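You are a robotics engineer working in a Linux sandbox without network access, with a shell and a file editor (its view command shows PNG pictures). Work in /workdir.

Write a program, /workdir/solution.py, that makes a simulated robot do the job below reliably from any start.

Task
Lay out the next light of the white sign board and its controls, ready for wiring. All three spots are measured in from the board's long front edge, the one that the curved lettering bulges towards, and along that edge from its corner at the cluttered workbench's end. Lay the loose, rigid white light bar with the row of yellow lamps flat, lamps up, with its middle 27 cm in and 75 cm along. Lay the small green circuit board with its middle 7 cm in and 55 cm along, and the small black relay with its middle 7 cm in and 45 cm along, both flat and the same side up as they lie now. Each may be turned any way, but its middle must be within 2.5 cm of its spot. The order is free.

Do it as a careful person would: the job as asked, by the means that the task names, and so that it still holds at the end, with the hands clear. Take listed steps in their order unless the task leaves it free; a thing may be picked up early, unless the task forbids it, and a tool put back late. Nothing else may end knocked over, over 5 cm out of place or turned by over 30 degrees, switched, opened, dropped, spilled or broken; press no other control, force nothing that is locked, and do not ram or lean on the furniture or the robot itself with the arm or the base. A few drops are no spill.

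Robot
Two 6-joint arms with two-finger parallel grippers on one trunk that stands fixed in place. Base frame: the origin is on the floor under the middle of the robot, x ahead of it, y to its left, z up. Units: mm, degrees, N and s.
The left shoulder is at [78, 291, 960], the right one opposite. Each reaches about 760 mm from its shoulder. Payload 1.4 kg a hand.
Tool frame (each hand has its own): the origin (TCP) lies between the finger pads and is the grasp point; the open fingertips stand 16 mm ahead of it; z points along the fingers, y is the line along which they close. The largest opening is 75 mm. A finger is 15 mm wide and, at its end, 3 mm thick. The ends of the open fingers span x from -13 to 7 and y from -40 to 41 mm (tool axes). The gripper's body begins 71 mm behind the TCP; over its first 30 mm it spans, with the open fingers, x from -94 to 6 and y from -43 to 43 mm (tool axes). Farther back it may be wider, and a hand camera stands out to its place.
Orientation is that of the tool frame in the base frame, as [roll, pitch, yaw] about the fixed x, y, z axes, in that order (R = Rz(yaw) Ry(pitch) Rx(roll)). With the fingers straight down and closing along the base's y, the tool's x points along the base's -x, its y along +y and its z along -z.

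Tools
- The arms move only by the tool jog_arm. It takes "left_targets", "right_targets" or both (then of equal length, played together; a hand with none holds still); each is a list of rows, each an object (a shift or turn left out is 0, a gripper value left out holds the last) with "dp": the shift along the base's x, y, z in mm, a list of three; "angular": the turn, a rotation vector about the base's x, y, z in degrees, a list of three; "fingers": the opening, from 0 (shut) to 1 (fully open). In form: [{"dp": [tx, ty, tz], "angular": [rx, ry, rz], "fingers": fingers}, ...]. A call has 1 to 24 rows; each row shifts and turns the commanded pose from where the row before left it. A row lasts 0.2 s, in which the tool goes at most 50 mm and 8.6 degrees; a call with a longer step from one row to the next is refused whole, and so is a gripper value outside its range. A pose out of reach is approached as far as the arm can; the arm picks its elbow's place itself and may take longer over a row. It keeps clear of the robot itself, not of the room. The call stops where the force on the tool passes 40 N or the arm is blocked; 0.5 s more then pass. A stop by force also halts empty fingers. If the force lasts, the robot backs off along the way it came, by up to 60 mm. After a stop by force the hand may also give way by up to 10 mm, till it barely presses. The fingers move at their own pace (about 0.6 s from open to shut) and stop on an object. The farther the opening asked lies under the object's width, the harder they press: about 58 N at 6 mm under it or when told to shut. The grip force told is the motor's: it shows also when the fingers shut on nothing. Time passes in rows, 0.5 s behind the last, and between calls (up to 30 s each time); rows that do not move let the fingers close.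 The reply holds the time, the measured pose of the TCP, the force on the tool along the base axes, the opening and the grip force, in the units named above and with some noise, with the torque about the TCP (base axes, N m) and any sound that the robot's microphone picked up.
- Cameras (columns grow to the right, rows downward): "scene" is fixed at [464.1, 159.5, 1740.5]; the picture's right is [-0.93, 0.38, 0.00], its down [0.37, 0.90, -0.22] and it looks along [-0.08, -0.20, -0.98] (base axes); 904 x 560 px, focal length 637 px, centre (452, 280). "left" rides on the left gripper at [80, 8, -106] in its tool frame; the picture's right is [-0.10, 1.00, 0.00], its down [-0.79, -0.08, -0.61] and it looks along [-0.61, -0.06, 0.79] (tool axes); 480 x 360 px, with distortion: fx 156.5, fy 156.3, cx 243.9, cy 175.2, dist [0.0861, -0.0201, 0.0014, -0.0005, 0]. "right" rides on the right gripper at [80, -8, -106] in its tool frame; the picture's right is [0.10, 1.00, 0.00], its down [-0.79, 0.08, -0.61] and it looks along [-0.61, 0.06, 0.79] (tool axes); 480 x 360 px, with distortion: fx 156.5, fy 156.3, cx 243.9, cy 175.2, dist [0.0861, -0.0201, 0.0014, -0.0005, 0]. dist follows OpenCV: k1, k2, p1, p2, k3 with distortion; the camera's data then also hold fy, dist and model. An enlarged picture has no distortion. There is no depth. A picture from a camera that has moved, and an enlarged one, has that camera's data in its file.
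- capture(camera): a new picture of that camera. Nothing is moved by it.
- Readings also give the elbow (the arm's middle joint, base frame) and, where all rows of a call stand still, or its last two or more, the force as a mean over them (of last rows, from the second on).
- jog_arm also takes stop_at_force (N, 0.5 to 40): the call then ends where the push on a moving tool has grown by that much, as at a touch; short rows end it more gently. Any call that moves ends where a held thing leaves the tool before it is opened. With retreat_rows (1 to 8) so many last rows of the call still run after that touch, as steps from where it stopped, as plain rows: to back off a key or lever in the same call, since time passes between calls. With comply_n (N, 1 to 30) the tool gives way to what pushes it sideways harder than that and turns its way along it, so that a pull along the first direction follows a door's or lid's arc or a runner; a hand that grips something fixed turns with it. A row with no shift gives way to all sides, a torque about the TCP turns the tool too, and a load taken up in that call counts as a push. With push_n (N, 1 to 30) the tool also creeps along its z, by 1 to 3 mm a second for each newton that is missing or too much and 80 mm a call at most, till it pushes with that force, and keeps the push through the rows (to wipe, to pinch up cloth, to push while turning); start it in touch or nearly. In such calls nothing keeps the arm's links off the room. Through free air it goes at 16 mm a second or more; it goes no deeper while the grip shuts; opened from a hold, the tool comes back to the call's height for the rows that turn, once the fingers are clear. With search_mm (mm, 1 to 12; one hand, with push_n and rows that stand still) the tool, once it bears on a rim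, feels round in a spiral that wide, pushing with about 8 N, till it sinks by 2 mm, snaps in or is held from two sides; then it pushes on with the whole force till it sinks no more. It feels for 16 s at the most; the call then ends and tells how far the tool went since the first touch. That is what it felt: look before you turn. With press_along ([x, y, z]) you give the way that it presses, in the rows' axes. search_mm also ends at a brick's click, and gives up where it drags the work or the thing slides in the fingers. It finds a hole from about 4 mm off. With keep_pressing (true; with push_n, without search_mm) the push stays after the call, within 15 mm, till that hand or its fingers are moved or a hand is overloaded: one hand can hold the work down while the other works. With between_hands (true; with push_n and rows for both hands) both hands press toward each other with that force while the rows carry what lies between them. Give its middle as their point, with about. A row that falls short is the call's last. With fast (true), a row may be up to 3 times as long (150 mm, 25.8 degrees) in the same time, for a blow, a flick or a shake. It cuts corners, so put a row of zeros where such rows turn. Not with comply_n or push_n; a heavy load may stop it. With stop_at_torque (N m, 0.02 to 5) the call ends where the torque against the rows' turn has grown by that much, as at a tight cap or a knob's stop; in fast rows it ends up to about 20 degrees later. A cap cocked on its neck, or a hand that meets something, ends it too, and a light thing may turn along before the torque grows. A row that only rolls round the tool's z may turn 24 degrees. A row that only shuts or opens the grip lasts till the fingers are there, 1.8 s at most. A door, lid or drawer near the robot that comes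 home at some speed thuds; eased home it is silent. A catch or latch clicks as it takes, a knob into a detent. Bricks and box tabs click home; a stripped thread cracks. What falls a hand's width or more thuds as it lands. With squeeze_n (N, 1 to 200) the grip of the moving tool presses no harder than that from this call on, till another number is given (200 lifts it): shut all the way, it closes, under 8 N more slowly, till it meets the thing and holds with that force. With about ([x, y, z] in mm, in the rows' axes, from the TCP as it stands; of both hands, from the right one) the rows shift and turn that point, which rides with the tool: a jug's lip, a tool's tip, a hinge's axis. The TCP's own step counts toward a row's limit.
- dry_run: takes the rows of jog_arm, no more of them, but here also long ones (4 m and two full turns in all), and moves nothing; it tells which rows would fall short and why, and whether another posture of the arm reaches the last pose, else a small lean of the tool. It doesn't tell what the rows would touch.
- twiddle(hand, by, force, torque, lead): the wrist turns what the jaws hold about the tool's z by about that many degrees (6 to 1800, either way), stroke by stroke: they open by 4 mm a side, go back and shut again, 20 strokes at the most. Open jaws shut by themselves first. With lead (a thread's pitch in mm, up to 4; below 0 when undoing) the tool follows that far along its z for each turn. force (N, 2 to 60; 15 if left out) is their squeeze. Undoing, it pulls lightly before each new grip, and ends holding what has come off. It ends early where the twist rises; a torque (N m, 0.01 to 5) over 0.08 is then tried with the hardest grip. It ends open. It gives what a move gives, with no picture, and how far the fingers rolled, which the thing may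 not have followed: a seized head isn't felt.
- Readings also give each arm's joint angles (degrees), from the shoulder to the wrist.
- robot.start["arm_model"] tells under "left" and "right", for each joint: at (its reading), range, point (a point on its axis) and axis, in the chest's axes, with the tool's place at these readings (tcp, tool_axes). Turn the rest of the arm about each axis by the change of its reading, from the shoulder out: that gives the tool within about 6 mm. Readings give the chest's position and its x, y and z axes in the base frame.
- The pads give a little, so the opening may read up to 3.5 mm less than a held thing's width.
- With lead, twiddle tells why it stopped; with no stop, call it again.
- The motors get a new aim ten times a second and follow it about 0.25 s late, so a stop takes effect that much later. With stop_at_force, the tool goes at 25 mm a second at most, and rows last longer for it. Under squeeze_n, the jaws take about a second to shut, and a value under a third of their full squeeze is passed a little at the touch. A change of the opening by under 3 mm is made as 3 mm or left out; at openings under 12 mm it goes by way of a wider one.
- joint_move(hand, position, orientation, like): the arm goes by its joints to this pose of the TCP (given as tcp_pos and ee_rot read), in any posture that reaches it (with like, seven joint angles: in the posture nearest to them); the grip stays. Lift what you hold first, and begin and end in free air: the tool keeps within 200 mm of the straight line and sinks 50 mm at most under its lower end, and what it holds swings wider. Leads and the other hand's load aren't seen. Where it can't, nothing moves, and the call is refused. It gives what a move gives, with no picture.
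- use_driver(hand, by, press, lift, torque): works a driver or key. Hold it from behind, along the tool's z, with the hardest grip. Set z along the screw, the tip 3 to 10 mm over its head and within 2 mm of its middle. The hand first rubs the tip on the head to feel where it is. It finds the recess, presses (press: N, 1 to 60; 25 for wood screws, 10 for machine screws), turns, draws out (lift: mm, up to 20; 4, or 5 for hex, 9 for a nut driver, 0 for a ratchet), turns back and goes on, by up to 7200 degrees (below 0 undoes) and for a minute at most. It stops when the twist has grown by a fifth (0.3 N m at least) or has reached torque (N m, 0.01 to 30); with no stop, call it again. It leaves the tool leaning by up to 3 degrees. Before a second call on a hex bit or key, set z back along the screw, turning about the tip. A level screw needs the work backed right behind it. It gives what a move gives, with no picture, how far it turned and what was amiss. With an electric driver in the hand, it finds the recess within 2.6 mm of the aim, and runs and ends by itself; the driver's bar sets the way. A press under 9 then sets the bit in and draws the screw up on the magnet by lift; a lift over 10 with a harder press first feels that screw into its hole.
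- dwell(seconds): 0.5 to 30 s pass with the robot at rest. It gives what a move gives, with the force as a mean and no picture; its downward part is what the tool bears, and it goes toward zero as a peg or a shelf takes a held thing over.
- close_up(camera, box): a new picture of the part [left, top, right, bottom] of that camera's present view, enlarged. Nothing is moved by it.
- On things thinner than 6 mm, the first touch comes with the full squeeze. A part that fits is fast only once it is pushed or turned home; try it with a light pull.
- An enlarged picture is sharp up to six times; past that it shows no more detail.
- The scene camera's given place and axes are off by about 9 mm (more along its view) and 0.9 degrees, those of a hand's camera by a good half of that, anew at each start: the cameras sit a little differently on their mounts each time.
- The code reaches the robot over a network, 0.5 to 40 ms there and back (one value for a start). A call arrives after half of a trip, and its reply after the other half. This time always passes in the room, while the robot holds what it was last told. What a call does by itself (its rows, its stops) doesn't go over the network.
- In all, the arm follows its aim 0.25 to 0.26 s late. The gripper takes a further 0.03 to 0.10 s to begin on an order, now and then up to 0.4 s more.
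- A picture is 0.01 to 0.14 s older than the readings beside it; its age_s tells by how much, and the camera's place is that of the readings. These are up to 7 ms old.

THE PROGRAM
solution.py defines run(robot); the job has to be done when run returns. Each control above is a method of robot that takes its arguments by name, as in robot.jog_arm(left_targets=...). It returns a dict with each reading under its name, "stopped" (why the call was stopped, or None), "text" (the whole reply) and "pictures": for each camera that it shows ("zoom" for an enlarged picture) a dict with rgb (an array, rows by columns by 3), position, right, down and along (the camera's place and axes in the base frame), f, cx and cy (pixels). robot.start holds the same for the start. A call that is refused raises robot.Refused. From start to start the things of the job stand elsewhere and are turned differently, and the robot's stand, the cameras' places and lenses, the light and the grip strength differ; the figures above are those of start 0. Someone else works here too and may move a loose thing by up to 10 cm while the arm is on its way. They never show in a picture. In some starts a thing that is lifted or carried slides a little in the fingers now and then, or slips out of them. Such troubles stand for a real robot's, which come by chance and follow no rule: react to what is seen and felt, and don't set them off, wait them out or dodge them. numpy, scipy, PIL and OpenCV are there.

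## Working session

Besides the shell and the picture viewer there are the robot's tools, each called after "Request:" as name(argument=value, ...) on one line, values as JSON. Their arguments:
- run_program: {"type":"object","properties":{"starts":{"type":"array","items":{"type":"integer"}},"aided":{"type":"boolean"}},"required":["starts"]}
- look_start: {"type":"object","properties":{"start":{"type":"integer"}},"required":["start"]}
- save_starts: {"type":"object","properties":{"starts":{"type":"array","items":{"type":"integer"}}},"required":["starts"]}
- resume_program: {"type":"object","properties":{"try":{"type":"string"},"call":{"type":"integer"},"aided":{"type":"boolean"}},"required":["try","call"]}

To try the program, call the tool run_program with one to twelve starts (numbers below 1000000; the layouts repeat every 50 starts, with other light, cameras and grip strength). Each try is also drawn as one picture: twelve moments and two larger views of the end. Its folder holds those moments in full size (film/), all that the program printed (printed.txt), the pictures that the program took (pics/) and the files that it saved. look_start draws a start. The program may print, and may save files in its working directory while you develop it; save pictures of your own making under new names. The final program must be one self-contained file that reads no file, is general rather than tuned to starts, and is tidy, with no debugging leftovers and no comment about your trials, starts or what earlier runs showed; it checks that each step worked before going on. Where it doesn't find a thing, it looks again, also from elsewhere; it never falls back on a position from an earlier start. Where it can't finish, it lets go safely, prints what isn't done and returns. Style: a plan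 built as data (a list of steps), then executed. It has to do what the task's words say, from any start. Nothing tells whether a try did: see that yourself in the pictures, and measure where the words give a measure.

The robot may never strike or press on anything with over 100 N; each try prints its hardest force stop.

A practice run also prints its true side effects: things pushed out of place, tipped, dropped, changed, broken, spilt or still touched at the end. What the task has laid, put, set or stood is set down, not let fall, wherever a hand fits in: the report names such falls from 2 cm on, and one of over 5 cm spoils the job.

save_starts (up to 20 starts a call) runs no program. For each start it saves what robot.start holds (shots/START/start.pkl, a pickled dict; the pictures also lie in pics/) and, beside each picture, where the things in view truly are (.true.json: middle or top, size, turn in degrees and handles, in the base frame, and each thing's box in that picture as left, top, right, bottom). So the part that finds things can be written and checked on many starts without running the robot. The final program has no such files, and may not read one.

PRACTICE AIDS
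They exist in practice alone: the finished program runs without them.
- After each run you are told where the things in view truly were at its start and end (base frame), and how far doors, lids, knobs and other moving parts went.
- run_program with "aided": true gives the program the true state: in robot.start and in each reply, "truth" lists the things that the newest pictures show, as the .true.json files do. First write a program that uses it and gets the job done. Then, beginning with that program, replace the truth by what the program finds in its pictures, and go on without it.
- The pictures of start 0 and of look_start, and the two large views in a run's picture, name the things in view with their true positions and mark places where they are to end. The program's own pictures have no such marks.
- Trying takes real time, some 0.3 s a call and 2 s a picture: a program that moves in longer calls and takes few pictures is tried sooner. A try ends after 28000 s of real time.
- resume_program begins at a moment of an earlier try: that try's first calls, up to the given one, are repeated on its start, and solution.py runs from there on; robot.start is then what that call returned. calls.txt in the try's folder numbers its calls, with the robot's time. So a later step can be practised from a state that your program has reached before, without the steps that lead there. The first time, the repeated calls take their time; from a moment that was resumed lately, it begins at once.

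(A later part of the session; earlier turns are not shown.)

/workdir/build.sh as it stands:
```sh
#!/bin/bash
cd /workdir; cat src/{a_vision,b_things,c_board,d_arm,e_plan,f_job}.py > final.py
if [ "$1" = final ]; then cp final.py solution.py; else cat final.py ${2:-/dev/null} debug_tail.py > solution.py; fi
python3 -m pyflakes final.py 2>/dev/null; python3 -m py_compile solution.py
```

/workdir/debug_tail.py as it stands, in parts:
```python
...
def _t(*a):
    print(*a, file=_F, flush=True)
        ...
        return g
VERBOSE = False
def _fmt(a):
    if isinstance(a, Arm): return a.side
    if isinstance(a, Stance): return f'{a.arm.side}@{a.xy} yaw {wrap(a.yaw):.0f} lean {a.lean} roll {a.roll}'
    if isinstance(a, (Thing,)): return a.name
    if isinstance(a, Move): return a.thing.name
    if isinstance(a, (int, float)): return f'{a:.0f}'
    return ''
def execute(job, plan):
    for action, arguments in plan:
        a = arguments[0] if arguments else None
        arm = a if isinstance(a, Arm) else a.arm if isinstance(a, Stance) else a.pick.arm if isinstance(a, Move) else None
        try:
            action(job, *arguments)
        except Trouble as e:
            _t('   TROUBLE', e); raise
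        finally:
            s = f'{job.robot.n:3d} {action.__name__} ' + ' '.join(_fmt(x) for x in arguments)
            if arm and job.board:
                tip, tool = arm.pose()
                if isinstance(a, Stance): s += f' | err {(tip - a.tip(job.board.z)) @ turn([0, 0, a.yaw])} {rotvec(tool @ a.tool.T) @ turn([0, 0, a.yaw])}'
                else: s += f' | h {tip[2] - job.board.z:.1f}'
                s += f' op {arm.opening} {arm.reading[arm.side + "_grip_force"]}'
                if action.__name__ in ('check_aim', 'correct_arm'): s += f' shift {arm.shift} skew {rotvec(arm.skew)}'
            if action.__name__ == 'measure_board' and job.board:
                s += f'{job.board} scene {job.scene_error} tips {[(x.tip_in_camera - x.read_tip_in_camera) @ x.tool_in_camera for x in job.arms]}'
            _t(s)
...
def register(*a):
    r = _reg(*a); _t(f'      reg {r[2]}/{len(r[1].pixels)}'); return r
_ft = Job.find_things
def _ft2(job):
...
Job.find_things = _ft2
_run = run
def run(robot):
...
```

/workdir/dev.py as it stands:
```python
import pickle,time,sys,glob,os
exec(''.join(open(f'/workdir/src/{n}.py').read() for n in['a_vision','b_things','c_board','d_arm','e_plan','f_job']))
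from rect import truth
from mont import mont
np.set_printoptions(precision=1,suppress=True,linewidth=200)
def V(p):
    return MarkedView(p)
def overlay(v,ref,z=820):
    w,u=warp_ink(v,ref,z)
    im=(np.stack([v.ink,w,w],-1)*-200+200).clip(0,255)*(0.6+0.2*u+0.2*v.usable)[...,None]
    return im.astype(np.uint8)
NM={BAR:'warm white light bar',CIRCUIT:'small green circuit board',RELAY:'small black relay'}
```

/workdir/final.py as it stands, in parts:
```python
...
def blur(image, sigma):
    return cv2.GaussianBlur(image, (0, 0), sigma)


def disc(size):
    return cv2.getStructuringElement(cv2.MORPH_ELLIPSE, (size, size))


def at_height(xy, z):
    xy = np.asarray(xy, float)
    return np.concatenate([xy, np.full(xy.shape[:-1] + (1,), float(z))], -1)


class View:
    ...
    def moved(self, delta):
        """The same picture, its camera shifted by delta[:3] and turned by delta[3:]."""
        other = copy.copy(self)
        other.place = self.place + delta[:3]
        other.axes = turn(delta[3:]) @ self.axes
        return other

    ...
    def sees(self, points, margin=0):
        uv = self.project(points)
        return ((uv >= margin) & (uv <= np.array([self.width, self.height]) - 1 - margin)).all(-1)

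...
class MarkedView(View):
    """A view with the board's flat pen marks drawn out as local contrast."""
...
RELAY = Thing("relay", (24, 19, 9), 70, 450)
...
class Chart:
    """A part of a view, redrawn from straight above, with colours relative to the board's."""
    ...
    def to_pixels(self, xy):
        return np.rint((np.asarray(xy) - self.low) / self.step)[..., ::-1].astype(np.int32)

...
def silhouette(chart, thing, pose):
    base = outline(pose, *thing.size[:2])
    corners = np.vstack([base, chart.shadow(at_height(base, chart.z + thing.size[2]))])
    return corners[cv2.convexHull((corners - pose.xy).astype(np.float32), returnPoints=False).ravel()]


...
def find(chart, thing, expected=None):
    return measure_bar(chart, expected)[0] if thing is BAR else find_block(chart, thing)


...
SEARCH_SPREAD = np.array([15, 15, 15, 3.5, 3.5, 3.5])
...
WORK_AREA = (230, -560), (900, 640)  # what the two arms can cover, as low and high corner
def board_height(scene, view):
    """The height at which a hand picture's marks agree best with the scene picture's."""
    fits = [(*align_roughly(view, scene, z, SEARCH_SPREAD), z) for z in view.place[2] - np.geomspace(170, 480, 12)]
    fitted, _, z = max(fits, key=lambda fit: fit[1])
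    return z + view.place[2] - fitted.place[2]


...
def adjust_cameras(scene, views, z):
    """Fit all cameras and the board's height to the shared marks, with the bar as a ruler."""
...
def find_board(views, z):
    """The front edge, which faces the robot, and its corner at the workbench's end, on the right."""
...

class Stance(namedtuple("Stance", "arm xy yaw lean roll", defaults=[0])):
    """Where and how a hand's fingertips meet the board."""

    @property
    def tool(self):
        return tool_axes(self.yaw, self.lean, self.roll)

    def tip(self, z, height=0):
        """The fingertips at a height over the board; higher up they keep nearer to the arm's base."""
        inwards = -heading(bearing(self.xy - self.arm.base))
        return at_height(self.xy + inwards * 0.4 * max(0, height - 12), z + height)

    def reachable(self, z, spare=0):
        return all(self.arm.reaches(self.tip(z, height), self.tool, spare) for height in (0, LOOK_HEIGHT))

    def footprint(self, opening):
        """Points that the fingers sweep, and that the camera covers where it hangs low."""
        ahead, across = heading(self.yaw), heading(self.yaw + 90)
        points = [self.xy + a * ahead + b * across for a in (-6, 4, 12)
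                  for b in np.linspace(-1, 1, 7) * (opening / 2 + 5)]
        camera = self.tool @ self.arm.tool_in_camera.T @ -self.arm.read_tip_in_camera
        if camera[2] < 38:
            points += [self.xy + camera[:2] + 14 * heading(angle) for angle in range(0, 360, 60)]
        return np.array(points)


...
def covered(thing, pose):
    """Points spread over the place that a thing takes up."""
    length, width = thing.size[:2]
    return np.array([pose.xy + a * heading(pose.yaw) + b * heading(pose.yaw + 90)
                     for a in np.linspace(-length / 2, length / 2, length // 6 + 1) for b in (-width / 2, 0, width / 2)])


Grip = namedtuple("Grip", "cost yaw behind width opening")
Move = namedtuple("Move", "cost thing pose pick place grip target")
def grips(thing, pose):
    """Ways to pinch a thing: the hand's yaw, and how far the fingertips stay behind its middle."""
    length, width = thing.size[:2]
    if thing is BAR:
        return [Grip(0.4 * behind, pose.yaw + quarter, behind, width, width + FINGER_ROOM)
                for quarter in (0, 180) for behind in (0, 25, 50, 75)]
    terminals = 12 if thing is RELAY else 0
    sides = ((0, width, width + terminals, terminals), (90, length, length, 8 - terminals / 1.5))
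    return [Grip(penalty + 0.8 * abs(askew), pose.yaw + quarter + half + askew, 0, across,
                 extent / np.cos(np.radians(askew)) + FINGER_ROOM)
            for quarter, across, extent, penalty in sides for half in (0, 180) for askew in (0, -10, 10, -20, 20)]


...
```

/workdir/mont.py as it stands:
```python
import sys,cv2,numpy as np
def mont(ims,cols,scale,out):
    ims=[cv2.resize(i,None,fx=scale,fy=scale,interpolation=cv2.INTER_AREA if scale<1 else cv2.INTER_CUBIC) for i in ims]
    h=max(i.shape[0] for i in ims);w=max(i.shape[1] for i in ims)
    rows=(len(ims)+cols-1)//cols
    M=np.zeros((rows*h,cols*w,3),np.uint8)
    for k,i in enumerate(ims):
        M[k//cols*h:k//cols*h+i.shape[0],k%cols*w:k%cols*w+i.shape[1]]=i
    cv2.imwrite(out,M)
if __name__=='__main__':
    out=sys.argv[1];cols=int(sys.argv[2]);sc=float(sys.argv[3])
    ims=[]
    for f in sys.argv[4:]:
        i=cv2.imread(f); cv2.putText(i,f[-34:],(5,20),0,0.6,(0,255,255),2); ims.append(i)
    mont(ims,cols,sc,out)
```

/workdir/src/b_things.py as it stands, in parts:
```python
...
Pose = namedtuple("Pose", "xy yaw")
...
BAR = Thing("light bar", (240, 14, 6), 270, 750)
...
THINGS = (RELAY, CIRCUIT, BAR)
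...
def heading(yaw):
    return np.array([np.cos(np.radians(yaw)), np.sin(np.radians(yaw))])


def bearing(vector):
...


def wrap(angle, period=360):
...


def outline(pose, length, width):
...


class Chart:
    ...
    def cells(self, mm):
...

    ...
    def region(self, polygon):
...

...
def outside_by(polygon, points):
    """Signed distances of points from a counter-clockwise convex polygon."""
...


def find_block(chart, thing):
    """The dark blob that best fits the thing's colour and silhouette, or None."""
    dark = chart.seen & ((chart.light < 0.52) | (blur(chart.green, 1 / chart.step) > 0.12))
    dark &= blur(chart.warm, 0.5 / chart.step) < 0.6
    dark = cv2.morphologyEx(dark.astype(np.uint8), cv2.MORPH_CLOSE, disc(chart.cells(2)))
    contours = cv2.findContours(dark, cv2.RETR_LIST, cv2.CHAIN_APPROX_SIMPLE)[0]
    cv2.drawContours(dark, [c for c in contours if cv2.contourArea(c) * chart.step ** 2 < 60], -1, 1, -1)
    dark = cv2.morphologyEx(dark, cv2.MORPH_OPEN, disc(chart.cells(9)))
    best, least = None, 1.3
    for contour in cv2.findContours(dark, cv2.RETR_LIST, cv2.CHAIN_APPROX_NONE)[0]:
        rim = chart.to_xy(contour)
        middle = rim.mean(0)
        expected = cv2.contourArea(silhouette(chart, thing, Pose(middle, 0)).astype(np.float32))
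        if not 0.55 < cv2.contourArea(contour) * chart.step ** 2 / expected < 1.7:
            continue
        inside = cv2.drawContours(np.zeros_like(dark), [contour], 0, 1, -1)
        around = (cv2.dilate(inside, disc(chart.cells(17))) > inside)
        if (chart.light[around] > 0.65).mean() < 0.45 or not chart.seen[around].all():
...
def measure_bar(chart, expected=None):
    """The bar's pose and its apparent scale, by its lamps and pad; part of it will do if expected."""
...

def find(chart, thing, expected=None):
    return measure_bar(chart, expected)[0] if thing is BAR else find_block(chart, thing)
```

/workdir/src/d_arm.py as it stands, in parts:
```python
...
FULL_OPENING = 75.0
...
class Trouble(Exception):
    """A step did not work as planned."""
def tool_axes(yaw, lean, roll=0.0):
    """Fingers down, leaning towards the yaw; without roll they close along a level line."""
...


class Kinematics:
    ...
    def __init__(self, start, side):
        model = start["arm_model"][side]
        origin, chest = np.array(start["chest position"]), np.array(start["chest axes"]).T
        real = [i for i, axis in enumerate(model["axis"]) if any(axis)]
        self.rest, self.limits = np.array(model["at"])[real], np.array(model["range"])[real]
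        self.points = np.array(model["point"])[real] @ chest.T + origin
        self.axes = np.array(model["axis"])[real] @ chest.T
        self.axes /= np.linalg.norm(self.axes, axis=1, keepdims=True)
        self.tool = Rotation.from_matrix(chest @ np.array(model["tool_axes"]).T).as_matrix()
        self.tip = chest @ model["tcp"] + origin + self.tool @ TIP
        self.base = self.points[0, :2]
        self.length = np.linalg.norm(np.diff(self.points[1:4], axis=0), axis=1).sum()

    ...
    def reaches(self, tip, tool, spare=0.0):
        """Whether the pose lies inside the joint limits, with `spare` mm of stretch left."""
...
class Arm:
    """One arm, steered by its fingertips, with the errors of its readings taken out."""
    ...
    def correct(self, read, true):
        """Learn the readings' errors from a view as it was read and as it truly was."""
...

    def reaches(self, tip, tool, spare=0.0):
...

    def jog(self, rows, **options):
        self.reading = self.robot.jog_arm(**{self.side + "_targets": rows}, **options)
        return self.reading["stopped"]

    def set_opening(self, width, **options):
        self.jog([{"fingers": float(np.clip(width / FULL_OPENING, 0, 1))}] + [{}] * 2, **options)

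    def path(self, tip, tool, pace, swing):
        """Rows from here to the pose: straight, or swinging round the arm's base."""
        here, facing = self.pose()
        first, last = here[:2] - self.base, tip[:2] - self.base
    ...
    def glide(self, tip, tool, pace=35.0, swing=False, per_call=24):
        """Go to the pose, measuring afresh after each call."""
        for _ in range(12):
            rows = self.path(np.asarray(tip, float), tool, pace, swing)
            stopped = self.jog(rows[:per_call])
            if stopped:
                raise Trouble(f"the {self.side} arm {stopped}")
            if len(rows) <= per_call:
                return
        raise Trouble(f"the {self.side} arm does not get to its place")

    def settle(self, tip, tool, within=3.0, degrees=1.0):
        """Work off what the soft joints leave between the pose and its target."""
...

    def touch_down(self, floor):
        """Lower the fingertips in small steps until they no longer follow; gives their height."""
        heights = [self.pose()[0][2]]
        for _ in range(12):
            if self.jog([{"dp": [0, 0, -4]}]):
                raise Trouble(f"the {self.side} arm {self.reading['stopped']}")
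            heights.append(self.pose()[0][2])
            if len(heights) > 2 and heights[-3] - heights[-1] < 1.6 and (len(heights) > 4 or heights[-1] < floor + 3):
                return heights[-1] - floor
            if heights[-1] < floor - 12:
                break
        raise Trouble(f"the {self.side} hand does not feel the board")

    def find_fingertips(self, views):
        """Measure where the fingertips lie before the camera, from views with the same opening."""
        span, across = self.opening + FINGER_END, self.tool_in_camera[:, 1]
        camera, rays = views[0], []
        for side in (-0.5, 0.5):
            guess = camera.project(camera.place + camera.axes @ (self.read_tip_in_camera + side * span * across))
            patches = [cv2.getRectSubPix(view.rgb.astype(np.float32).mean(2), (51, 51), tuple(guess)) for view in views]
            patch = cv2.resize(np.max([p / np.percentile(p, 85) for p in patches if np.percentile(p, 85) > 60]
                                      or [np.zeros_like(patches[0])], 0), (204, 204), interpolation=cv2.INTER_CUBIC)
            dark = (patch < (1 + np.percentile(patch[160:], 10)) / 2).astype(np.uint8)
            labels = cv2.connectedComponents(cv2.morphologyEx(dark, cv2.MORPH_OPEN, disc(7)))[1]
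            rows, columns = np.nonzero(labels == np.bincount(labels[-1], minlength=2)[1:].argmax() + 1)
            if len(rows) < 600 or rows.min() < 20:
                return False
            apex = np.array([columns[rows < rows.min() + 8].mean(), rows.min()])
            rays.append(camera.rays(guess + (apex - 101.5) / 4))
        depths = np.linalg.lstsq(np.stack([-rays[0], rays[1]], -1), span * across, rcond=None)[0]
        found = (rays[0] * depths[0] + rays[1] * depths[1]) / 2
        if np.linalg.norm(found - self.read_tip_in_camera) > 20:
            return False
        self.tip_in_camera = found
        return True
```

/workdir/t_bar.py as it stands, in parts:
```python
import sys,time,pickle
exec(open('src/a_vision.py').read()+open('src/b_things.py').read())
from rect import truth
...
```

View /workdir/my/a.png

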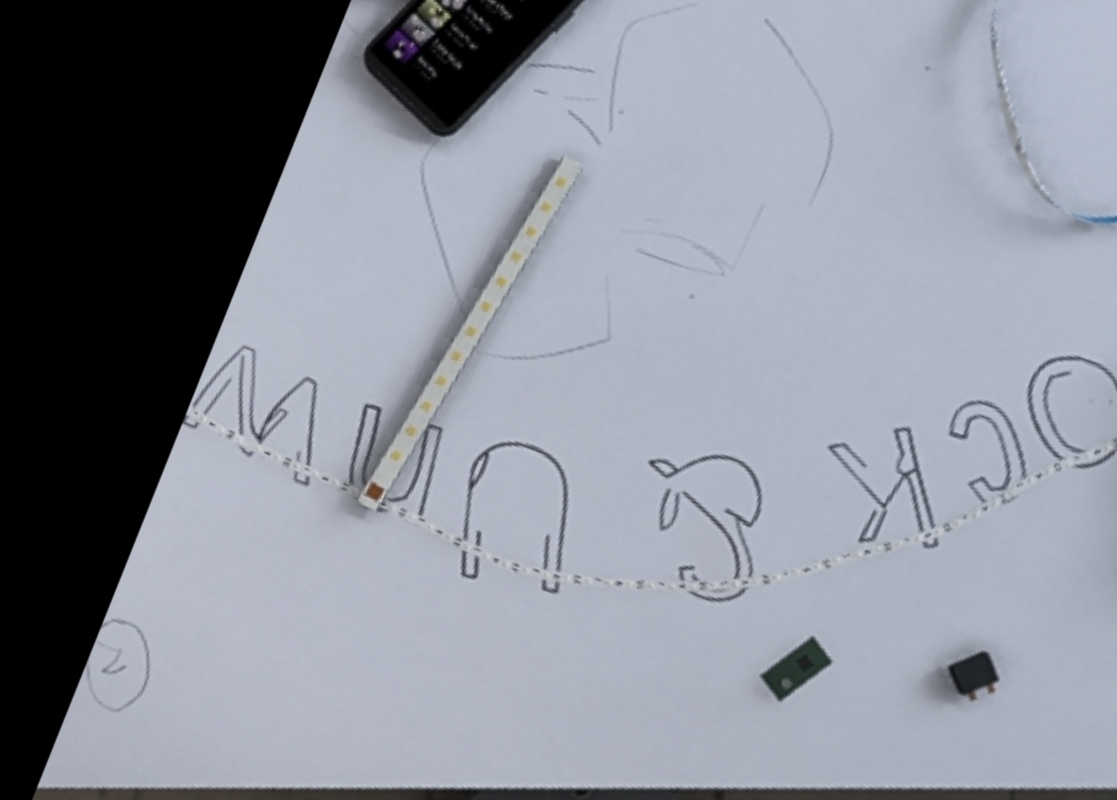

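View /workdir/my/b.png

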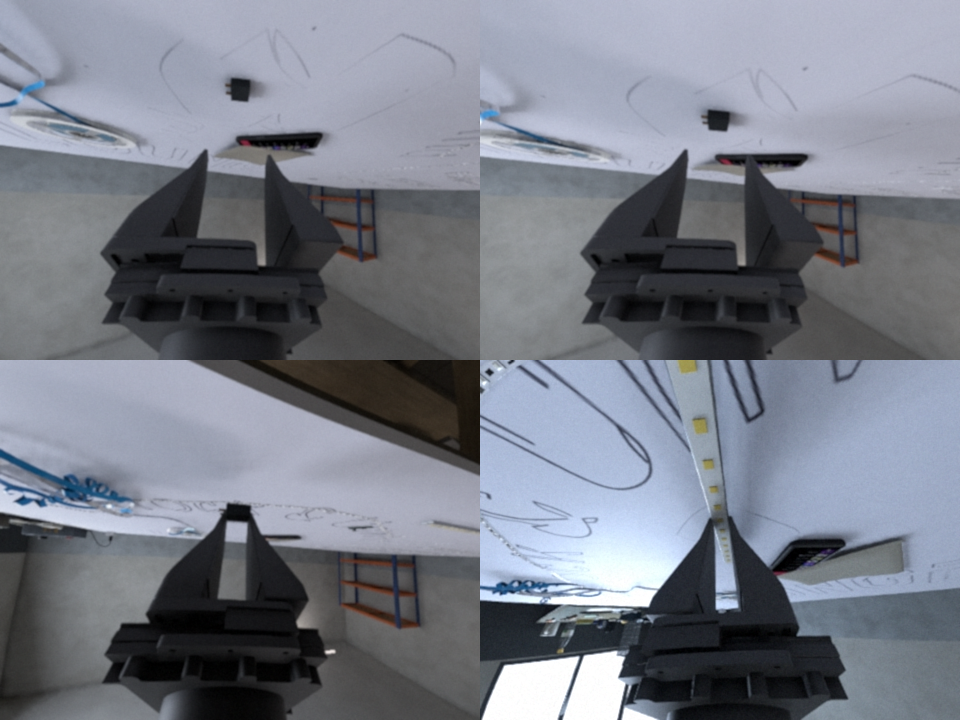

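```bash
cd /workdir && cat > t2.py <<'E'
from dev import *
log,start=pickle.load(open('runs/005_start4/log.pkl','rb'))
P={n:p for n,c,p in log}
z=821.84; se=np.array([-3.8,0.3,13.9,0,0.4,-0.1])
sc=V(P[19]).moved(se)
pose=find(Chart(sc,z,*WORK_AREA),RELAY); print(pose)
ims=[]
for n in (24,32,36):
    v,m,g=register(V(P[n]),sc,z,SEARCH_SPREAD)
    ch=Chart(v,z,pose.xy-52,pose.xy+52,0.7)
    print(find(ch,RELAY))
    im=np.stack([ch.light*200]*3,-1).clip(0,255).astype(np.uint8)
    im=cv2.resize(im,None,fx=3,fy=3)
    cv2.polylines(im,[ch.to_pixels(silhouette(ch,RELAY,pose))*3],True,(0,0,255))
    ims.append(im)
cv2.imwrite('my/a.png',np.hstack(ims))
E
python3 t2.py
```

```text
Pose(xy=array([685.6, -63.4]), yaw=np.float64(25.15549427902777))
Pose(xy=array([684.8, -64.4]), yaw=np.float64(15.769728567122813))
Pose(xy=array([684.6, -64.4]), yaw=np.float64(25.22741071917502))
Pose(xy=array([684.4, -64.7]), yaw=np.float64(17.982827157543046))
```

View /workdir/my/a.png

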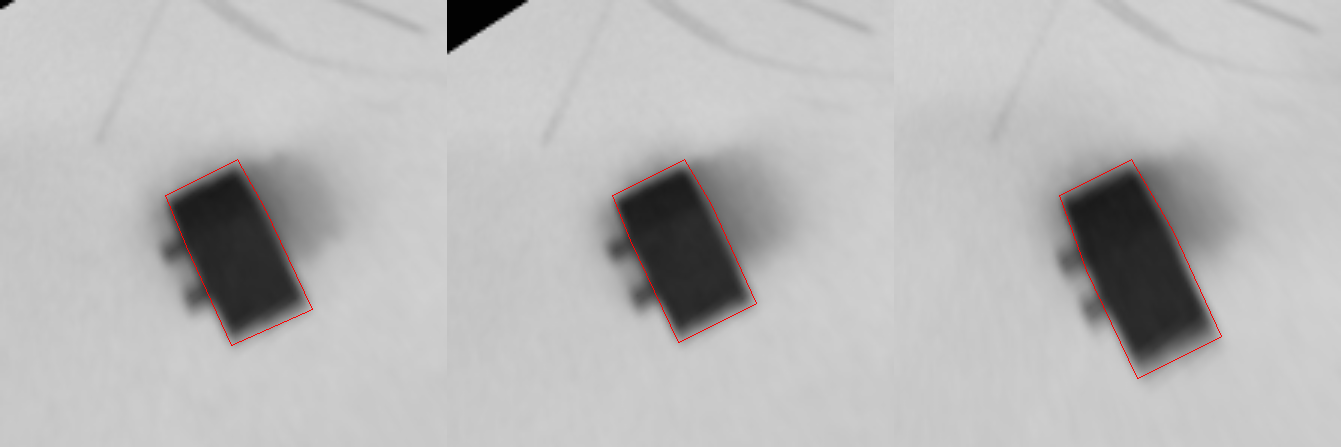

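```bash
cd /workdir && cp -r src src_v1 && python3 - <<'E'
import re
p='src/b_things.py'; s=open(p).read()
s=s.replace('''def find_block(chart, thing):
    """The dark blob that best fits the thing's colour and silhouette, or None."""
    dark = chart.seen & ((chart.light < 0.52) | (blur(chart.green, 1 / chart.step) > 0.12))
    dark &= blur(chart.warm, 0.5 / chart.step) < 0.6
    dark = cv2.morphologyEx(dark.astype(np.uint8), cv2.MORPH_CLOSE, disc(chart.cells(2)))
    contours = cv2.findContours(dark, cv2.RETR_LIST, cv2.CHAIN_APPROX_SIMPLE)[0]
    cv2.drawContours(dark, [c for c in contours if cv2.contourArea(c) * chart.step ** 2 < 60], -1, 1, -1)
    dark = cv2.morphologyEx(dark, cv2.MORPH_OPEN, disc(chart.cells(9)))
    best, least = None, 1.3
''','''def dark_blobs(chart):
    """What is black or green, without pen marks and small holes."""
    dark = chart.seen & ((chart.light < 0.52) | (blur(chart.green, 1 / chart.step) > 0.12))
    dark &= blur(chart.warm, 0.5 / chart.step) < 0.6
    dark = cv2.morphologyEx(dark.astype(np.uint8), cv2.MORPH_CLOSE, disc(chart.cells(2)))
    contours = cv2.findContours(dark, cv2.RETR_LIST, cv2.CHAIN_APPROX_SIMPLE)[0]
    cv2.drawContours(dark, [c for c in contours if cv2.contourArea(c) * chart.step ** 2 < 60], -1, 1, -1)
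    return cv2.morphologyEx(dark, cv2.MORPH_OPEN, disc(chart.cells(9)))


def find_block(chart, thing):
    """The dark blob that best fits the thing's colour and silhouette, or None."""
    dark = dark_blobs(chart)
    best, least = None, 1.6
''')
s=s.replace('''def find(chart, thing, expected=None):
    return measure_bar(chart, expected)[0] if thing is BAR else find_block(chart, thing)
''','''def find(chart, thing):
    return measure_bar(chart)[0] if thing is BAR else find_block(chart, thing)


def lies_at(view, z, thing, pose):
    """Whether a hand's close view shows the thing at this pose."""
    reach = thing.size[0] / 2 + 50
    chart = Chart(view, z, pose.xy - reach, pose.xy + reach, 0.7)
    if thing is BAR:
        seen = measure_bar(chart, pose)[0]
        return seen is not None and np.linalg.norm(seen.xy - pose.xy) < 6 and abs(wrap(seen.yaw - pose.yaw, 180)) < 8
    dark = dark_blobs(chart).ravel()
    gap = outside_by(silhouette(chart, thing, pose), chart.xy.reshape(-1, 2))
    return dark[gap < -4].mean() > 0.85 and dark[(gap > 4) & (gap < 8)].mean() < 0.35
''')
open(p,'w').write(s)

p='src/d_arm.py'; s=open(p).read()
a=s.index('    def touch_down'); b=s.index('    def find_fingertips')
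s=s[:a]+'''    def touch_down(self, floor):
        """Lower the fingertips in small steps until they no longer follow; gives their height."""
        heights = [self.pose()[0][2] - floor]
        while len(heights) < 13 and heights[-1] > -12:
            self.move([{"dp": [0, 0, -4]}])
            heights.append(self.pose()[0][2] - floor)
            if self.holding and heights[-1] < 4 and heights[-2] - heights[-1] < 1.2:
                return heights[-1]
            if len(heights) > (2 if heights[-1] < 4 else 4) and heights[-3] - heights[-1] < 1.6:
                return heights[-1]
        raise Trouble(f"the {self.side} hand does not feel the board")

'''+s[b:]
s=s.replace('''        return self.reading["stopped"]

''','''        return self.reading["stopped"]

    def move(self, rows, **options):
        stopped = self.jog(rows, **options)
        if stopped:
            raise Trouble(f"the {self.side} arm {stopped}")

''')
s=s.replace('''            stopped = self.jog(rows[:per_call])
            if stopped:
                raise Trouble(f"the {self.side} arm {stopped}")
''','''            self.move(rows[:per_call])
''')
open(p,'w').write(s)
E
cat > src/e_plan.py <<'E'


PINCH_LEANS = range(10, 50, 3)  # not far past the last one, the hand's camera would meet the board
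DRAG_LEANS = range(50, 75, 4)
LOOK_HEIGHT = 80
CARRY_HEIGHT = 30
FINGER_ROOM = 20  # how much wider than a thing the fingers open
DRAG_LENGTH = 80


class Stance(namedtuple("Stance", "arm xy yaw lean roll", defaults=[0])):
    """Where and how a hand meets the board: with both fingertips, or rolled over and open with one."""

    @property
    def tool(self):
        return tool_axes(self.yaw, self.lean, self.roll)

    def tip(self, z, height=0):
        """The fingertips at a height over the level z; higher up they keep nearer to the arm's base."""
        inwards = -heading(bearing(self.xy - self.arm.base))
        lower_finger = abs(np.sign(self.roll)) * np.array([-9, -40 * np.sign(self.roll), 0])
        return at_height(self.xy + inwards * 0.55 * max(0, height - 30), z + height) - self.tool @ lower_finger

    def reachable(self, z, spare=0):
        model = self.arm.kinematics
        wrist = self.tip(z) + self.tool @ model.wrist_in_tool
        return (np.linalg.norm(wrist - model.points[1]) < model.length + 45
                and all(self.arm.reaches(self.tip(z, height), self.tool, spare) for height in (30, 0, LOOK_HEIGHT)))

    def footprint(self, opening):
        """Points that the fingers sweep, and that the camera covers where it hangs low."""
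        ahead, across = heading(self.yaw), heading(self.yaw + 90)
        points = [self.xy + a * ahead + b * across for a in (-6, 4, 12)
                  for b in np.linspace(-1, 1, 7) * (opening / 2 + 5)]
        camera = self.tool @ self.arm.tool_in_camera.T @ -self.arm.read_tip_in_camera
        if camera[2] < 38:
            points += [self.xy + camera[:2] + 14 * heading(angle) for angle in range(0, 360, 60)]
        return np.array(points)


def least_lean(arm, xy, yaw, z, leans=PINCH_LEANS, roll=0):
    """The most upright stance that reaches, or None; a greater lean reaches farther."""
    if abs(wrap(yaw - bearing(xy - arm.base))) > 112:
        return None
    stances = (Stance(arm, xy, yaw, lean, roll) for lean in leans)
    return next((stance for stance in stances if stance.reachable(z, 4)), None)


def covered(thing, pose):
    """Points spread over the place that a thing takes up."""
    length, width = thing.size[:2]
    return np.array([pose.xy + a * heading(pose.yaw) + b * heading(pose.yaw + 90)
                     for a in np.linspace(-length / 2, length / 2, length // 6 + 1) for b in (-width / 2, 0, width / 2)])


def unevenness(chart):
    """Masks of what lies in the way, and of what is only marked or slightly raised."""
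    solid = cv2.morphologyEx(((chart.light < 0.55) | (chart.warm > 0.15)).astype(np.uint8), cv2.MORPH_OPEN, disc(7))
    taken = (solid > 0) | (blur(chart.blue, 1) > 0.25)
    return taken & chart.seen, (np.abs(chart.light - blur(chart.light, 3)) > 0.13) & chart.seen


Grip = namedtuple("Grip", "cost yaw behind width opening")
Carry = namedtuple("Carry", "cost thing pose pick place grip laid")
Drag = namedtuple("Drag", "cost thing pose pick laid")


def grips(thing, pose):
    """Ways to pinch a thing: the hand's yaw, and how far the fingertips stay behind its middle."""
    length, width = thing.size[:2]
    if thing is BAR:
        return [Grip(0.4 * behind, pose.yaw + quarter, behind, width, width + FINGER_ROOM)
                for quarter in (0, 180) for behind in (0, 25, 50, 75)]
    terminals = 12 if thing is RELAY else 0
    sides = ((0, width, width + terminals, terminals), (90, length, length, 8 - terminals / 1.5))
    return [Grip(penalty + 0.8 * abs(askew), pose.yaw + quarter + half + askew, 0, across,
                 extent / np.cos(np.radians(askew)) + FINGER_ROOM)
            for quarter, across, extent, penalty in sides for half in (0, 180) for askew in (0, -10, 10, -20, 20)]


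class Planner:
    """Weighs the ways of moving one thing among everything else that lies on the board."""

    def __init__(self, job, thing):
        self.arms, self.board, self.chart, self.tried = job.arms, job.board, job.chart, job.tried
        self.thing, self.pose = thing, job.poses[thing]
        chart, self.z = job.chart, job.board.z
        others = (chart.xy - job.board.corner) @ job.board.inward > 6
        others &= ~chart.region(outline(self.pose, thing.size[0] + 12, thing.size[1] + 16))
        taken, rough = unevenness(chart)
        taken = (taken | (job.taken_beyond & ~chart.seen)) & others
        for other, pose in job.poses.items():
            if other is not thing:
                taken |= chart.region(outline(pose, other.size[0] + 4, other.size[1] + 4))
        self.free, self.smooth = (cv2.distanceTransform((~mask).astype(np.uint8), cv2.DIST_L2, 3) * chart.step
                                  for mask in (taken, rough & others))

    def crowding(self, points, margin):
        """The cost of coming nearer than the margin to other things, and of uneven ground."""
        columns, rows = np.clip(self.chart.to_pixels(points), 0, np.array(self.free.shape[::-1]) - 1).T
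        return (150 * max(0, 1 - self.free[rows, columns].min() / margin)
                + 15 * min(1, 4 * (self.smooth[rows, columns] < 4).mean()))

    def repetition(self, stance):
        return 35 * sum(old.arm is stance.arm and old.roll == stance.roll and abs(wrap(old.yaw - stance.yaw)) < 25
                        and np.linalg.norm(old.xy - stance.xy) < 12 for old in self.tried)

    def carries(self, arm, target):
        """Ways for the arm to pinch the thing and set it down at the target, leaning alike at both."""
        thing, pose, places = self.thing, self.pose, {}
        for grip in grips(thing, pose):
            pick = least_lean(arm, pose.xy - grip.behind * heading(grip.yaw), grip.yaw, self.z)
            for swivel in range(-45, 46, 15) if pick else ():
                yaw = bearing(target - arm.base) + swivel
                if (swivel, grip.behind) not in places:
                    places[swivel, grip.behind] = least_lean(arm, target - grip.behind * heading(yaw), yaw, self.z)
                place = places[swivel, grip.behind]
                if place is None:
                    continue
                lean = max(pick.lean, place.lean)
                both = pick._replace(lean=lean), place._replace(lean=lean)
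                laid = Pose(target, pose.yaw + yaw - grip.yaw)
                crosswise = abs(wrap(laid.yaw - bearing(self.board.along), 180)) if thing is BAR else 0
                cost = (grip.cost + lean + 0.8 * max(0, crosswise - 25) + self.repetition(pick)
                        + 0.05 * (abs(swivel) + abs(wrap(grip.yaw - bearing(pose.xy - arm.base))))
                        + sum(self.crowding(stance.footprint(grip.opening), 6) for stance in both)
                        + self.crowding(covered(thing, laid), 20))
                yield Carry(cost, thing, pose, *both, grip, laid)

    def carry(self, target):
        """The cheapest carry to the target, or None."""
        options = sorted((carry for arm in self.arms for carry in self.carries(arm, target)), key=lambda c: c.cost)
        return next((c for c in options if c.pick.reachable(self.z) and c.place.reachable(self.z)), None)

    def set_aside(self, spots):
        """A carry to an empty place between the arms and away from all the spots, or None."""
        front = self.board.corner @ self.board.inward
        places = [np.array([front + inward, y]) for inward in (60, 150, 200) for y in range(-160, 161, 40)]
        places = [place for place in places if min(np.linalg.norm(place - spot) for spot in spots) > 70]
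        return self.carry(min(places, key=lambda place: 0.05 * np.linalg.norm(place - self.pose.xy) + self.crowding(
            covered(self.thing, self.pose._replace(xy=place)), 45)))

    def drag(self):
        """The cheapest way to draw the thing nearer under one fingertip, or None."""
        options, xy = [], self.pose.xy
        for arm in self.arms:
            yaw = bearing(xy - arm.base)
            for roll in (90, -90):
                pick = least_lean(arm, xy, yaw, self.z, DRAG_LEANS, roll)
                for aside in (0, -20, 20, -40, 40) if pick else ():
                    way = -DRAG_LENGTH * heading(yaw + aside)
                    if (xy + way - self.board.corner) @ self.board.inward < 50:
                        continue
                    swept = np.vstack([covered(self.thing, self.pose) + part * way for part in (0.25, 0.5, 0.75, 1)])
                    cost = pick.lean + 0.2 * abs(aside) + self.repetition(pick) + self.crowding(swept, 12)
                    options.append(Drag(cost, self.thing, self.pose, pick, self.pose._replace(xy=xy + way)))
        return min(options, key=lambda drag: drag.cost, default=None)
E
python3 - <<'E'
p='/workdir/src/d_arm.py'; s=open(p).read()
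s=s.replace('''        self.base = self.points[0, :2]
''','''        self.wrist_in_tool = self.tool.T @ (self.points[3] - self.tip)
        self.base = self.points[0, :2]
''')
open(p,'w').write(s)
E
cat > src/f_job.py <<'E'


TOLERANCE = 25  # the task's
CLOSE_ENOUGH = 9  # leaves the rest of the tolerance to the measuring
SQUEEZE = 20
ROUNDS = 16
EASY = 115  # a move that costs more is crowded, or has failed before
DETOUR = 60  # what it costs to move a thing to another place than its spot

# Hand poses as (x, y, yaw, lean); the right hand's look at the corner, all at the lettering.
VIEWPOINTS = {"right": [(370, -450, -22, 15), (400, -320, 0, 14), (420, -110, 25, 20)],
              "left": [(410, 330, -10, 14), (430, 210, -18, 18), (430, 80, -28, 24)]}
MORE_VIEWPOINTS = {"right": [(310, -540, -42, 15), (450, -420, -20, 24), (330, -200, 20, 10)],
                   "left": [(330, 200, -20, 10), (470, 300, 0, 22), (380, 440, 15, 14)]}
PARKING = {"right": (230, -520, -35, 10), "left": (230, 520, 35, 10)}
SEARCH_GRID = [np.array([x, y]) for x in (420, 640) for y in (-300, -100, 100, 300, 480)]

Step = namedtuple("Step", "action arguments")


def step(action, *arguments):
    return Step(action, arguments)


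def execute(job, plan):
    for action, arguments in plan:
        action(job, *arguments)


class Job:
    """What is known of the board and the things, and the steps that plans are made of."""

    def __init__(self, robot):
        self.robot = robot
        self.arms = [Arm(robot, "left"), Arm(robot, "right")]
        self.travel_height = min(arm.pose()[0][2] for arm in self.arms)
        self.views = {arm: [] for arm in self.arms}
        self.scene_error = np.zeros(6)
        self.scene = self.chart = self.board = self.taken_beyond = None
        self.poses, self.expected = {}, {}
        self.tried, self.detours = [], []

    def picture(self, camera):
        return MarkedView(self.robot.capture(camera=camera)["pictures"][camera])

    def go_to(self, arm, viewpoint, rise=0):
        x, y, yaw, lean = viewpoint
        tip, tool = np.array([x, y, self.travel_height + rise]), tool_axes(yaw, lean)
        arm.glide(tip, tool, swing=True)
        arm.settle(tip, tool, 12, 4)

    def park(self, arm):
        self.go_to(arm, PARKING[arm.side])

    def take_views(self, arm, viewpoints):
        arm.set_opening(50)
        for viewpoint in viewpoints[arm.side]:
            self.go_to(arm, viewpoint, 40)
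            self.views[arm].append(self.picture(arm.side))
        self.park(arm)

    def measure_board(self):
        """Calibrate the cameras against each other, and find the front edge and its corner."""
        tips_seen = [arm.find_fingertips(self.views[arm]) for arm in self.arms]
        scene = self.picture("scene")
        read = [(arm, view) for arm in self.arms for view in self.views[arm]]
        fit = adjust_cameras(scene, [view for _, view in read], board_height(scene, read[-1][1]))
        if fit is None:
            raise Trouble("the lettering is not recognised")
        self.scene_error, fitted, z = fit
        for (arm, view), true in zip(read, fitted):
            if true:
                arm.correct(view, true)
        fitted = [view for view in fitted if view]
        charts = [Chart(view, z, *WORK_AREA) for view in fitted]
        self.taken_beyond = (np.any([chart.seen for chart in charts], 0)
                             & np.all([unevenness(chart)[0] | ~chart.seen for chart in charts], 0))
        self.board = find_board([scene.moved(self.scene_error)] + fitted, z)
        if self.board is None:
            raise Trouble("the board's corner is not found")
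        if not all(tips_seen):
            raise Trouble("the fingertips are not seen")

    def spot(self, thing):
        return self.board.corner + thing.inward * self.board.inward + thing.along * self.board.along

    def off_spot(self, thing):
        return np.linalg.norm(self.poses[thing].xy - self.spot(thing)) if thing in self.poses else np.inf

    def note(self, chart, thing):
        pose = find(chart, thing)
        if pose and (pose.xy - self.board.corner) @ self.board.inward > -10:
            self.poses[thing] = self.expected[thing] = pose

    def look_from_above(self):
        self.scene = self.picture("scene").moved(self.scene_error)
        self.chart = Chart(self.scene, self.board.z, *WORK_AREA)
        self.poses = {}
        for thing in THINGS:
            self.note(self.chart, thing)

    def locate_hand(self, arm):
        """A hand picture placed by the board's marks, which also corrects the arm; or None."""
        read = self.picture(arm.side)
        true, matches, good = register(read, self.scene, self.board.z, SEARCH_SPREAD)
        if good < max(15, 0.6 * len(matches.pixels)):
            return None
        arm.correct(read, true)
        return true

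    def search(self, thing):
        """Look with the hands for a thing that the scene camera misses, where it is likeliest first."""
        likely = [self.expected[thing].xy] if thing in self.expected else []
        beyond = sorted(SEARCH_GRID, key=lambda xy: np.linalg.norm(xy - likely[0]) if likely
                        else self.scene.sees(at_height(xy, self.board.z), 40))
        out = None
        for xy in likely + beyond:
            if thing in self.poses:
                break
            arm = min(self.arms, key=lambda arm: np.linalg.norm(xy - arm.base))
            if out not in (None, arm):
                self.park(out)
            out, yaw = arm, bearing(xy - arm.base)
            radius = min(np.linalg.norm(xy - arm.base) - 50, 600)
            self.go_to(arm, (*(arm.base + radius * heading(yaw)), yaw, max(10, (radius - 370) / 5.5)))
            view = self.locate_hand(arm)
            if view:
                self.note(Chart(view, self.board.z, xy - 220, xy + 220), thing)
        if out:
            self.park(out)

    def hover(self, stance, height):
        tip = stance.tip(self.board.z, height)
        stance.arm.glide(tip, stance.tool, swing=True)
        stance.arm.settle(tip, stance.tool, 5, 1.5)

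    def open_fingers(self, arm, width):
        arm.set_opening(width)

    def check_aim(self, move):
        """Correct the arm by a picture, and make sure that the thing still lies as planned."""
        arm = move.pick.arm
        view = self.locate_hand(arm)
        if view is None:
            raise Trouble(f"the {arm.side} hand's camera loses the board's marks")
        if not lies_at(view, self.board.z, move.thing, move.pose):
            raise Trouble(f"the {move.thing.name} is not where it was")
        if not arm.reaches(move.pick.tip(self.board.z), move.pick.tool, -2):
            raise Trouble(f"the {move.thing.name} is farther than it seemed")

    def correct_arm(self, arm):
        self.locate_hand(arm)

    def descend(self, stance, level=0):
        """Bring the fingertips down at the stance, until they touch at about that level over the board."""
        arm, z = stance.arm, self.board.z + level
        arm.glide(stance.tip(z, 20), stance.tool, pace=12)
        arm.settle(stance.tip(z, 18), stance.tool, 3, 0.7)
        arm.glide(stance.tip(z, 8), stance.tool, pace=6)
        if arm.touch_down(stance.tip(z)[2]) > 7 and not arm.holding:
            raise Trouble(f"the {arm.side} hand stands on something")

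    def pinch(self, carry):
        arm = carry.pick.arm
        arm.jog([{"fingers": 0}] + [{}] * 3, squeeze_n=SQUEEZE)
        arm.holding = True
        self.check_hold(carry)

    def check_hold(self, carry):
        if not carry.grip.width - 5 < carry.pick.arm.opening < carry.grip.opening - FINGER_ROOM + 4:
            raise Trouble(f"the {carry.thing.name} is not in the fingers")

    def bring_over(self, stance, **options):
        tip = stance.tip(self.board.z, CARRY_HEIGHT)
        stance.arm.glide(tip, stance.tool, **options)
        stance.arm.settle(tip, stance.tool, 6, 2)

    def lift(self, carry):
        self.bring_over(carry.pick, pace=8)
        self.check_hold(carry)

    def transport(self, carry):
        self.bring_over(carry.place, pace=20, swing=True, per_call=6)
        self.check_hold(carry)

    def release(self, carry):
        arm = carry.pick.arm
        arm.set_opening(carry.grip.opening)
        arm.holding = False
        self.expected[carry.thing] = carry.laid

    def pull(self, drag):
        arm = drag.pick.arm
        tip, tool = arm.pose()
        rows = arm.path(tip + at_height(drag.laid.xy - drag.pose.xy, 0), tool, 5, False)
        arm.move(rows, push_n=3, press_along=[0, 0, -1])
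        self.expected[drag.thing] = drag.laid

    def withdraw(self, arm):
        """Straight up from the board, then aside."""
        tip, tool = arm.pose()
        if self.board and tip[2] < self.board.z + LOOK_HEIGHT - 10:
            for height in (30, LOOK_HEIGHT):
                arm.glide(Stance(arm, tip[:2], 0, 0).tip(tip[2], height), tool, pace=15)
        self.park(arm)

    def set_down(self, arm):
        """Lower whatever may still be in the fingers onto the board."""
        if arm.holding and arm.opening > 3 and arm.pose()[0][2] > self.board.z + 4:
            tip, tool = arm.pose()
            arm.glide(at_height(tip[:2], self.board.z + 8), tool, pace=6)
            arm.touch_down(self.board.z)

    def let_go(self, arm):
        if arm.holding:
            arm.set_opening(arm.opening + FINGER_ROOM)
            arm.holding = False


def survey_plan(job, viewpoints):
    return ([step(Job.park, job.arms[0])]
            + [step(Job.take_views, arm, viewpoints) for arm in reversed(job.arms)]
            + [step(Job.measure_board)])


def looking_plan():
    return [step(Job.look_from_above)] + [step(Job.search, thing) for thing in THINGS]


def approach_plan(move, opening):
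    return [step(Job.open_fingers, move.pick.arm, opening),
            step(Job.hover, move.pick, LOOK_HEIGHT),
            step(Job.check_aim, move),
            step(Job.hover, move.pick, 40),
            step(Job.check_aim, move)]


def carry_plan(carry):
    arm = carry.pick.arm
    return approach_plan(carry, carry.grip.opening) + [
        step(Job.descend, carry.pick),
        step(Job.pinch, carry),
        step(Job.lift, carry),
        step(Job.transport, carry),
        step(Job.correct_arm, arm),
        step(Job.descend, carry.place),
        step(Job.check_hold, carry),
        step(Job.release, carry),
        step(Job.withdraw, arm)]


def drag_plan(drag):
    return approach_plan(drag, FULL_OPENING) + [
        step(Job.descend, drag.pick, max(drag.thing.size[2], 5)),
        step(Job.pull, drag),
        step(Job.withdraw, drag.pick.arm)]


def next_move(job):
    """The first easy carry of a thing to its spot, else the cheapest move or detour; None when done."""
    waiting = [thing for thing in THINGS if CLOSE_ENOUGH < job.off_spot(thing) < np.inf]
    options = []
    for thing in waiting:
        planner = Planner(job, thing)
        direct = planner.carry(job.spot(thing))
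        if direct and direct.cost < EASY:
            return direct
        extra = DETOUR * (1 + job.detours.count(thing))
        detours = planner.set_aside([job.spot(other) for other in waiting]), planner.drag()
        options += [(direct.cost, False, direct)] if direct else []
        options += [(move.cost + extra, True, move) for move in detours if move]
    if not options:
        return None
    _, is_detour, move = min(options, key=lambda option: option[0])
    if is_detour:
        job.detours.append(move.thing)
    return move


def attempt(job, plan):
    """Execute a plan and tell whether it worked; if not, empty the hands and clear the board."""
    try:
        execute(job, plan)
        return True
    except (Trouble, job.robot.Refused) as trouble:
        print(f"Breaking off: {trouble}")
    for arm in job.arms:
        for action in (Job.set_down, Job.let_go, Job.withdraw):
            try:
                action(job, arm)
            except (Trouble, job.robot.Refused) as trouble:
                print(f"While clearing the board: {trouble}")
    return False


def run(robot):
    job = Job(robot)
    if not attempt(job, survey_plan(job, VIEWPOINTS)):
        attempt(job, survey_plan(job, MORE_VIEWPOINTS))
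    if job.board is None:
        print("Not done: the board could not be measured, so nothing was laid out.")
        return
    attempt(job, looking_plan())
    for _ in range(ROUNDS):
        move = next_move(job)
        if move is None:
            break
        job.tried.append(move.pick)
        attempt(job, carry_plan(move) if isinstance(move, Carry) else drag_plan(move))
        attempt(job, looking_plan())
    for thing in THINGS:
        off = job.off_spot(thing)
        if thing not in job.poses:
            print(f"Not done: the {thing.name} is not found.")
        else:
            print(f"{'Done' if off <= TOLERANCE else 'Not done'}: the {thing.name} lies {off:.0f} mm from its spot.")
E
python3 - <<'E'
p='/workdir/debug_tail.py'; s=open(p).read()
s=s.replace("if isinstance(a, Move): return a.thing.name","if isinstance(a, (Carry, Drag)): return a.thing.name")
s=s.replace("isinstance(a, Move) else None","isinstance(a, (Carry, Drag)) else None")
a=s.index('_ft = Job.find_things'); b=s.index('_run = run')
s=s[:a]+'''_nm = next_move
def next_move(job):
    _t(job.robot.n, 'THINGS', [(t.name, p.xy, round(wrap(p.yaw)), round(float(job.off_spot(t)), 1)) for t, p in job.poses.items()])
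    t0 = _tm.process_time(); m = _nm(job)
    if m: _t('MOVE', type(m).__name__, m.thing.name, f'cost {m.cost:.0f}', _fmt(m.pick), '->', m.laid.xy, round(wrap(m.laid.yaw)), m.grip if isinstance(m, Carry) and 0 else '', f'{_tm.process_time() - t0:.1f}s')
    return m
'''+s[b:]
s=s.replace("s += f'{job.board} scene {job.scene_error} tips {[(x.tip_in_camera - x.read_tip_in_camera) @ x.tool_in_camera for x in job.arms]}'","s += f'{job.board.corner} {bearing(job.board.inward):.2f} z {job.board.z:.2f} scene {np.round(job.scene_error, 2).tolist()} tips {np.array([(x.tip_in_camera - x.read_tip_in_camera) @ x.tool_in_camera for x in job.arms]).ravel()}'")
s=s.replace("            _t(s)\n","            if action.__name__ not in ('search', 'look_from_above', 'open_fingers', 'check_hold'): _t(s)\n")
s=s.replace("VERBOSE = False","VERBOSE = True")
open(p,'w').write(s)
E
./build.sh
```

```text
(no output)
```

Request:
run_program(starts=[2,7])

```text
start 2: the program ran to its end; ended at 301 s after 206 calls; force stops 0; side effects: none; picture: runs/006_start2/film.png
truly, at the start (base frame, mm): small green circuit board middle [661.0, -19.0, 824.0], turned -99.0 degrees; sign board top [790.0, -50.0, 820.0], turned -90.0 degrees; small black relay middle [767.0, -164.0, 824.0], turned 59.0 degrees; warm white light bar middle [534.0, 96.0, 824.0], turned -90.0 degrees; curled blue liner scrap middle [555.0, -369.0, 834.0], its own corners [[588.0, -442.0, 837.0], [585.0, -339.0, 829.0], [589.0, -337.0, 827.0], [588.0, -437.0, 837.0]], 66% lying open; self-adhesive light strip middle [683.0, -340.0, 829.0], its own corners [[652.0, -345.0, 821.0], [1031.0, -205.0, 823.0], [1031.0, -205.0, 829.0], [650.0, -350.0, 821.0]], 98% lying open; blue backing liner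 middle [685.0, -340.0, 829.0], its own corners [[612.0, -329.0, 826.0], [1030.0, -204.0, 823.0], [1030.0, -204.0, 829.0], [611.0, -333.0, 822.0]], 99% lying open
truly, at the end (base frame, mm): small green circuit board middle [449.0, -109.0, 824.0], turned 26.0 degrees; sign board top [790.0, -50.0, 820.0], turned -90.0 degrees; small black relay middle [444.0, -216.0, 824.0], turned 101.0 degrees; warm white light bar middle [646.0, 88.0, 823.0], turned -65.0 degrees; curled blue liner scrap middle [555.0, -369.0, 834.0], its own corners [[588.0, -442.0, 837.0], [585.0, -339.0, 829.0], [589.0, -337.0, 827.0], [588.0, -437.0, 837.0]], 66% lying open
truly, parts that move: black smartphone side button slides from 0 (shut) to 1 (open) mm: -0 at the start, -0 to -0 on the way, -0 at the end
Breaking off: the right arm stopped in row 2 (right hand): the held thing left the tool; the commanded pose is now the measured one
Breaking off: the right hand stands on something
Done: the relay lies 4 mm from its spot.
Done: the circuit board lies 4 mm from its spot.
Done: the light bar lies 1 mm from its spot.

start 7: the program ran to its end; ended at 214 s after 137 calls; force stops 0; side effects: none; picture: runs/006_start7/film.png
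truly, at the start (base frame, mm): small green circuit board middle [698.0, -13.0, 824.0], turned -108.0 degrees; sign board top [790.0, 0.0, 820.0], turned -90.0 degrees; small black relay middle [609.0, -137.0, 824.0], turned 119.0 degrees; warm white light bar middle [488.0, 315.0, 823.0], turned -90.0 degrees; curled blue liner scrap middle [555.0, -319.0, 834.0], its own corners [[588.0, -392.0, 837.0], [585.0, -289.0, 829.0], [589.0, -287.0, 827.0], [588.0, -387.0, 837.0]], 66% lying open; self-adhesive light strip middle [683.0, -290.0, 829.0], its own corners [[652.0, -295.0, 821.0], [1031.0, -155.0, 823.0], [1031.0, -155.0, 829.0], [650.0, -300.0, 821.0]], 98% lying open; blue backing liner middle [685.0, -290.0, 829.0], its own corners [[612.0, -279.0, 826.0], [1030.0, -154.0, 823.0], [1030.0, -154.0, 829.0], [611.0, -283.0, 822.0]], 99% lying open
truly, at the end (base frame, mm): small green circuit board middle [448.0, -57.0, 824.0], turned -148.0 degrees; sign board top [790.0, 0.0, 820.0], turned -90.0 degrees; small black relay middle [449.0, -159.0, 824.0], turned 110.0 degrees; warm white light bar middle [649.0, 142.0, 823.0], turned 120.0 degrees; curled blue liner scrap middle [555.0, -319.0, 834.0], its own corners [[588.0, -392.0, 837.0], [585.0, -289.0, 829.0], [589.0, -287.0, 827.0], [588.0, -387.0, 837.0]], 66% lying open
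truly, parts that move: black smartphone side button slides from 0 (shut) to 1 (open) mm: -0 at the start, -0 to -0 on the way, -0 at the end
Done: the relay lies 1 mm from its spot.
Done: the circuit board lies 2 mm from its spot.
Done: the light bar lies 1 mm from its spot.
```

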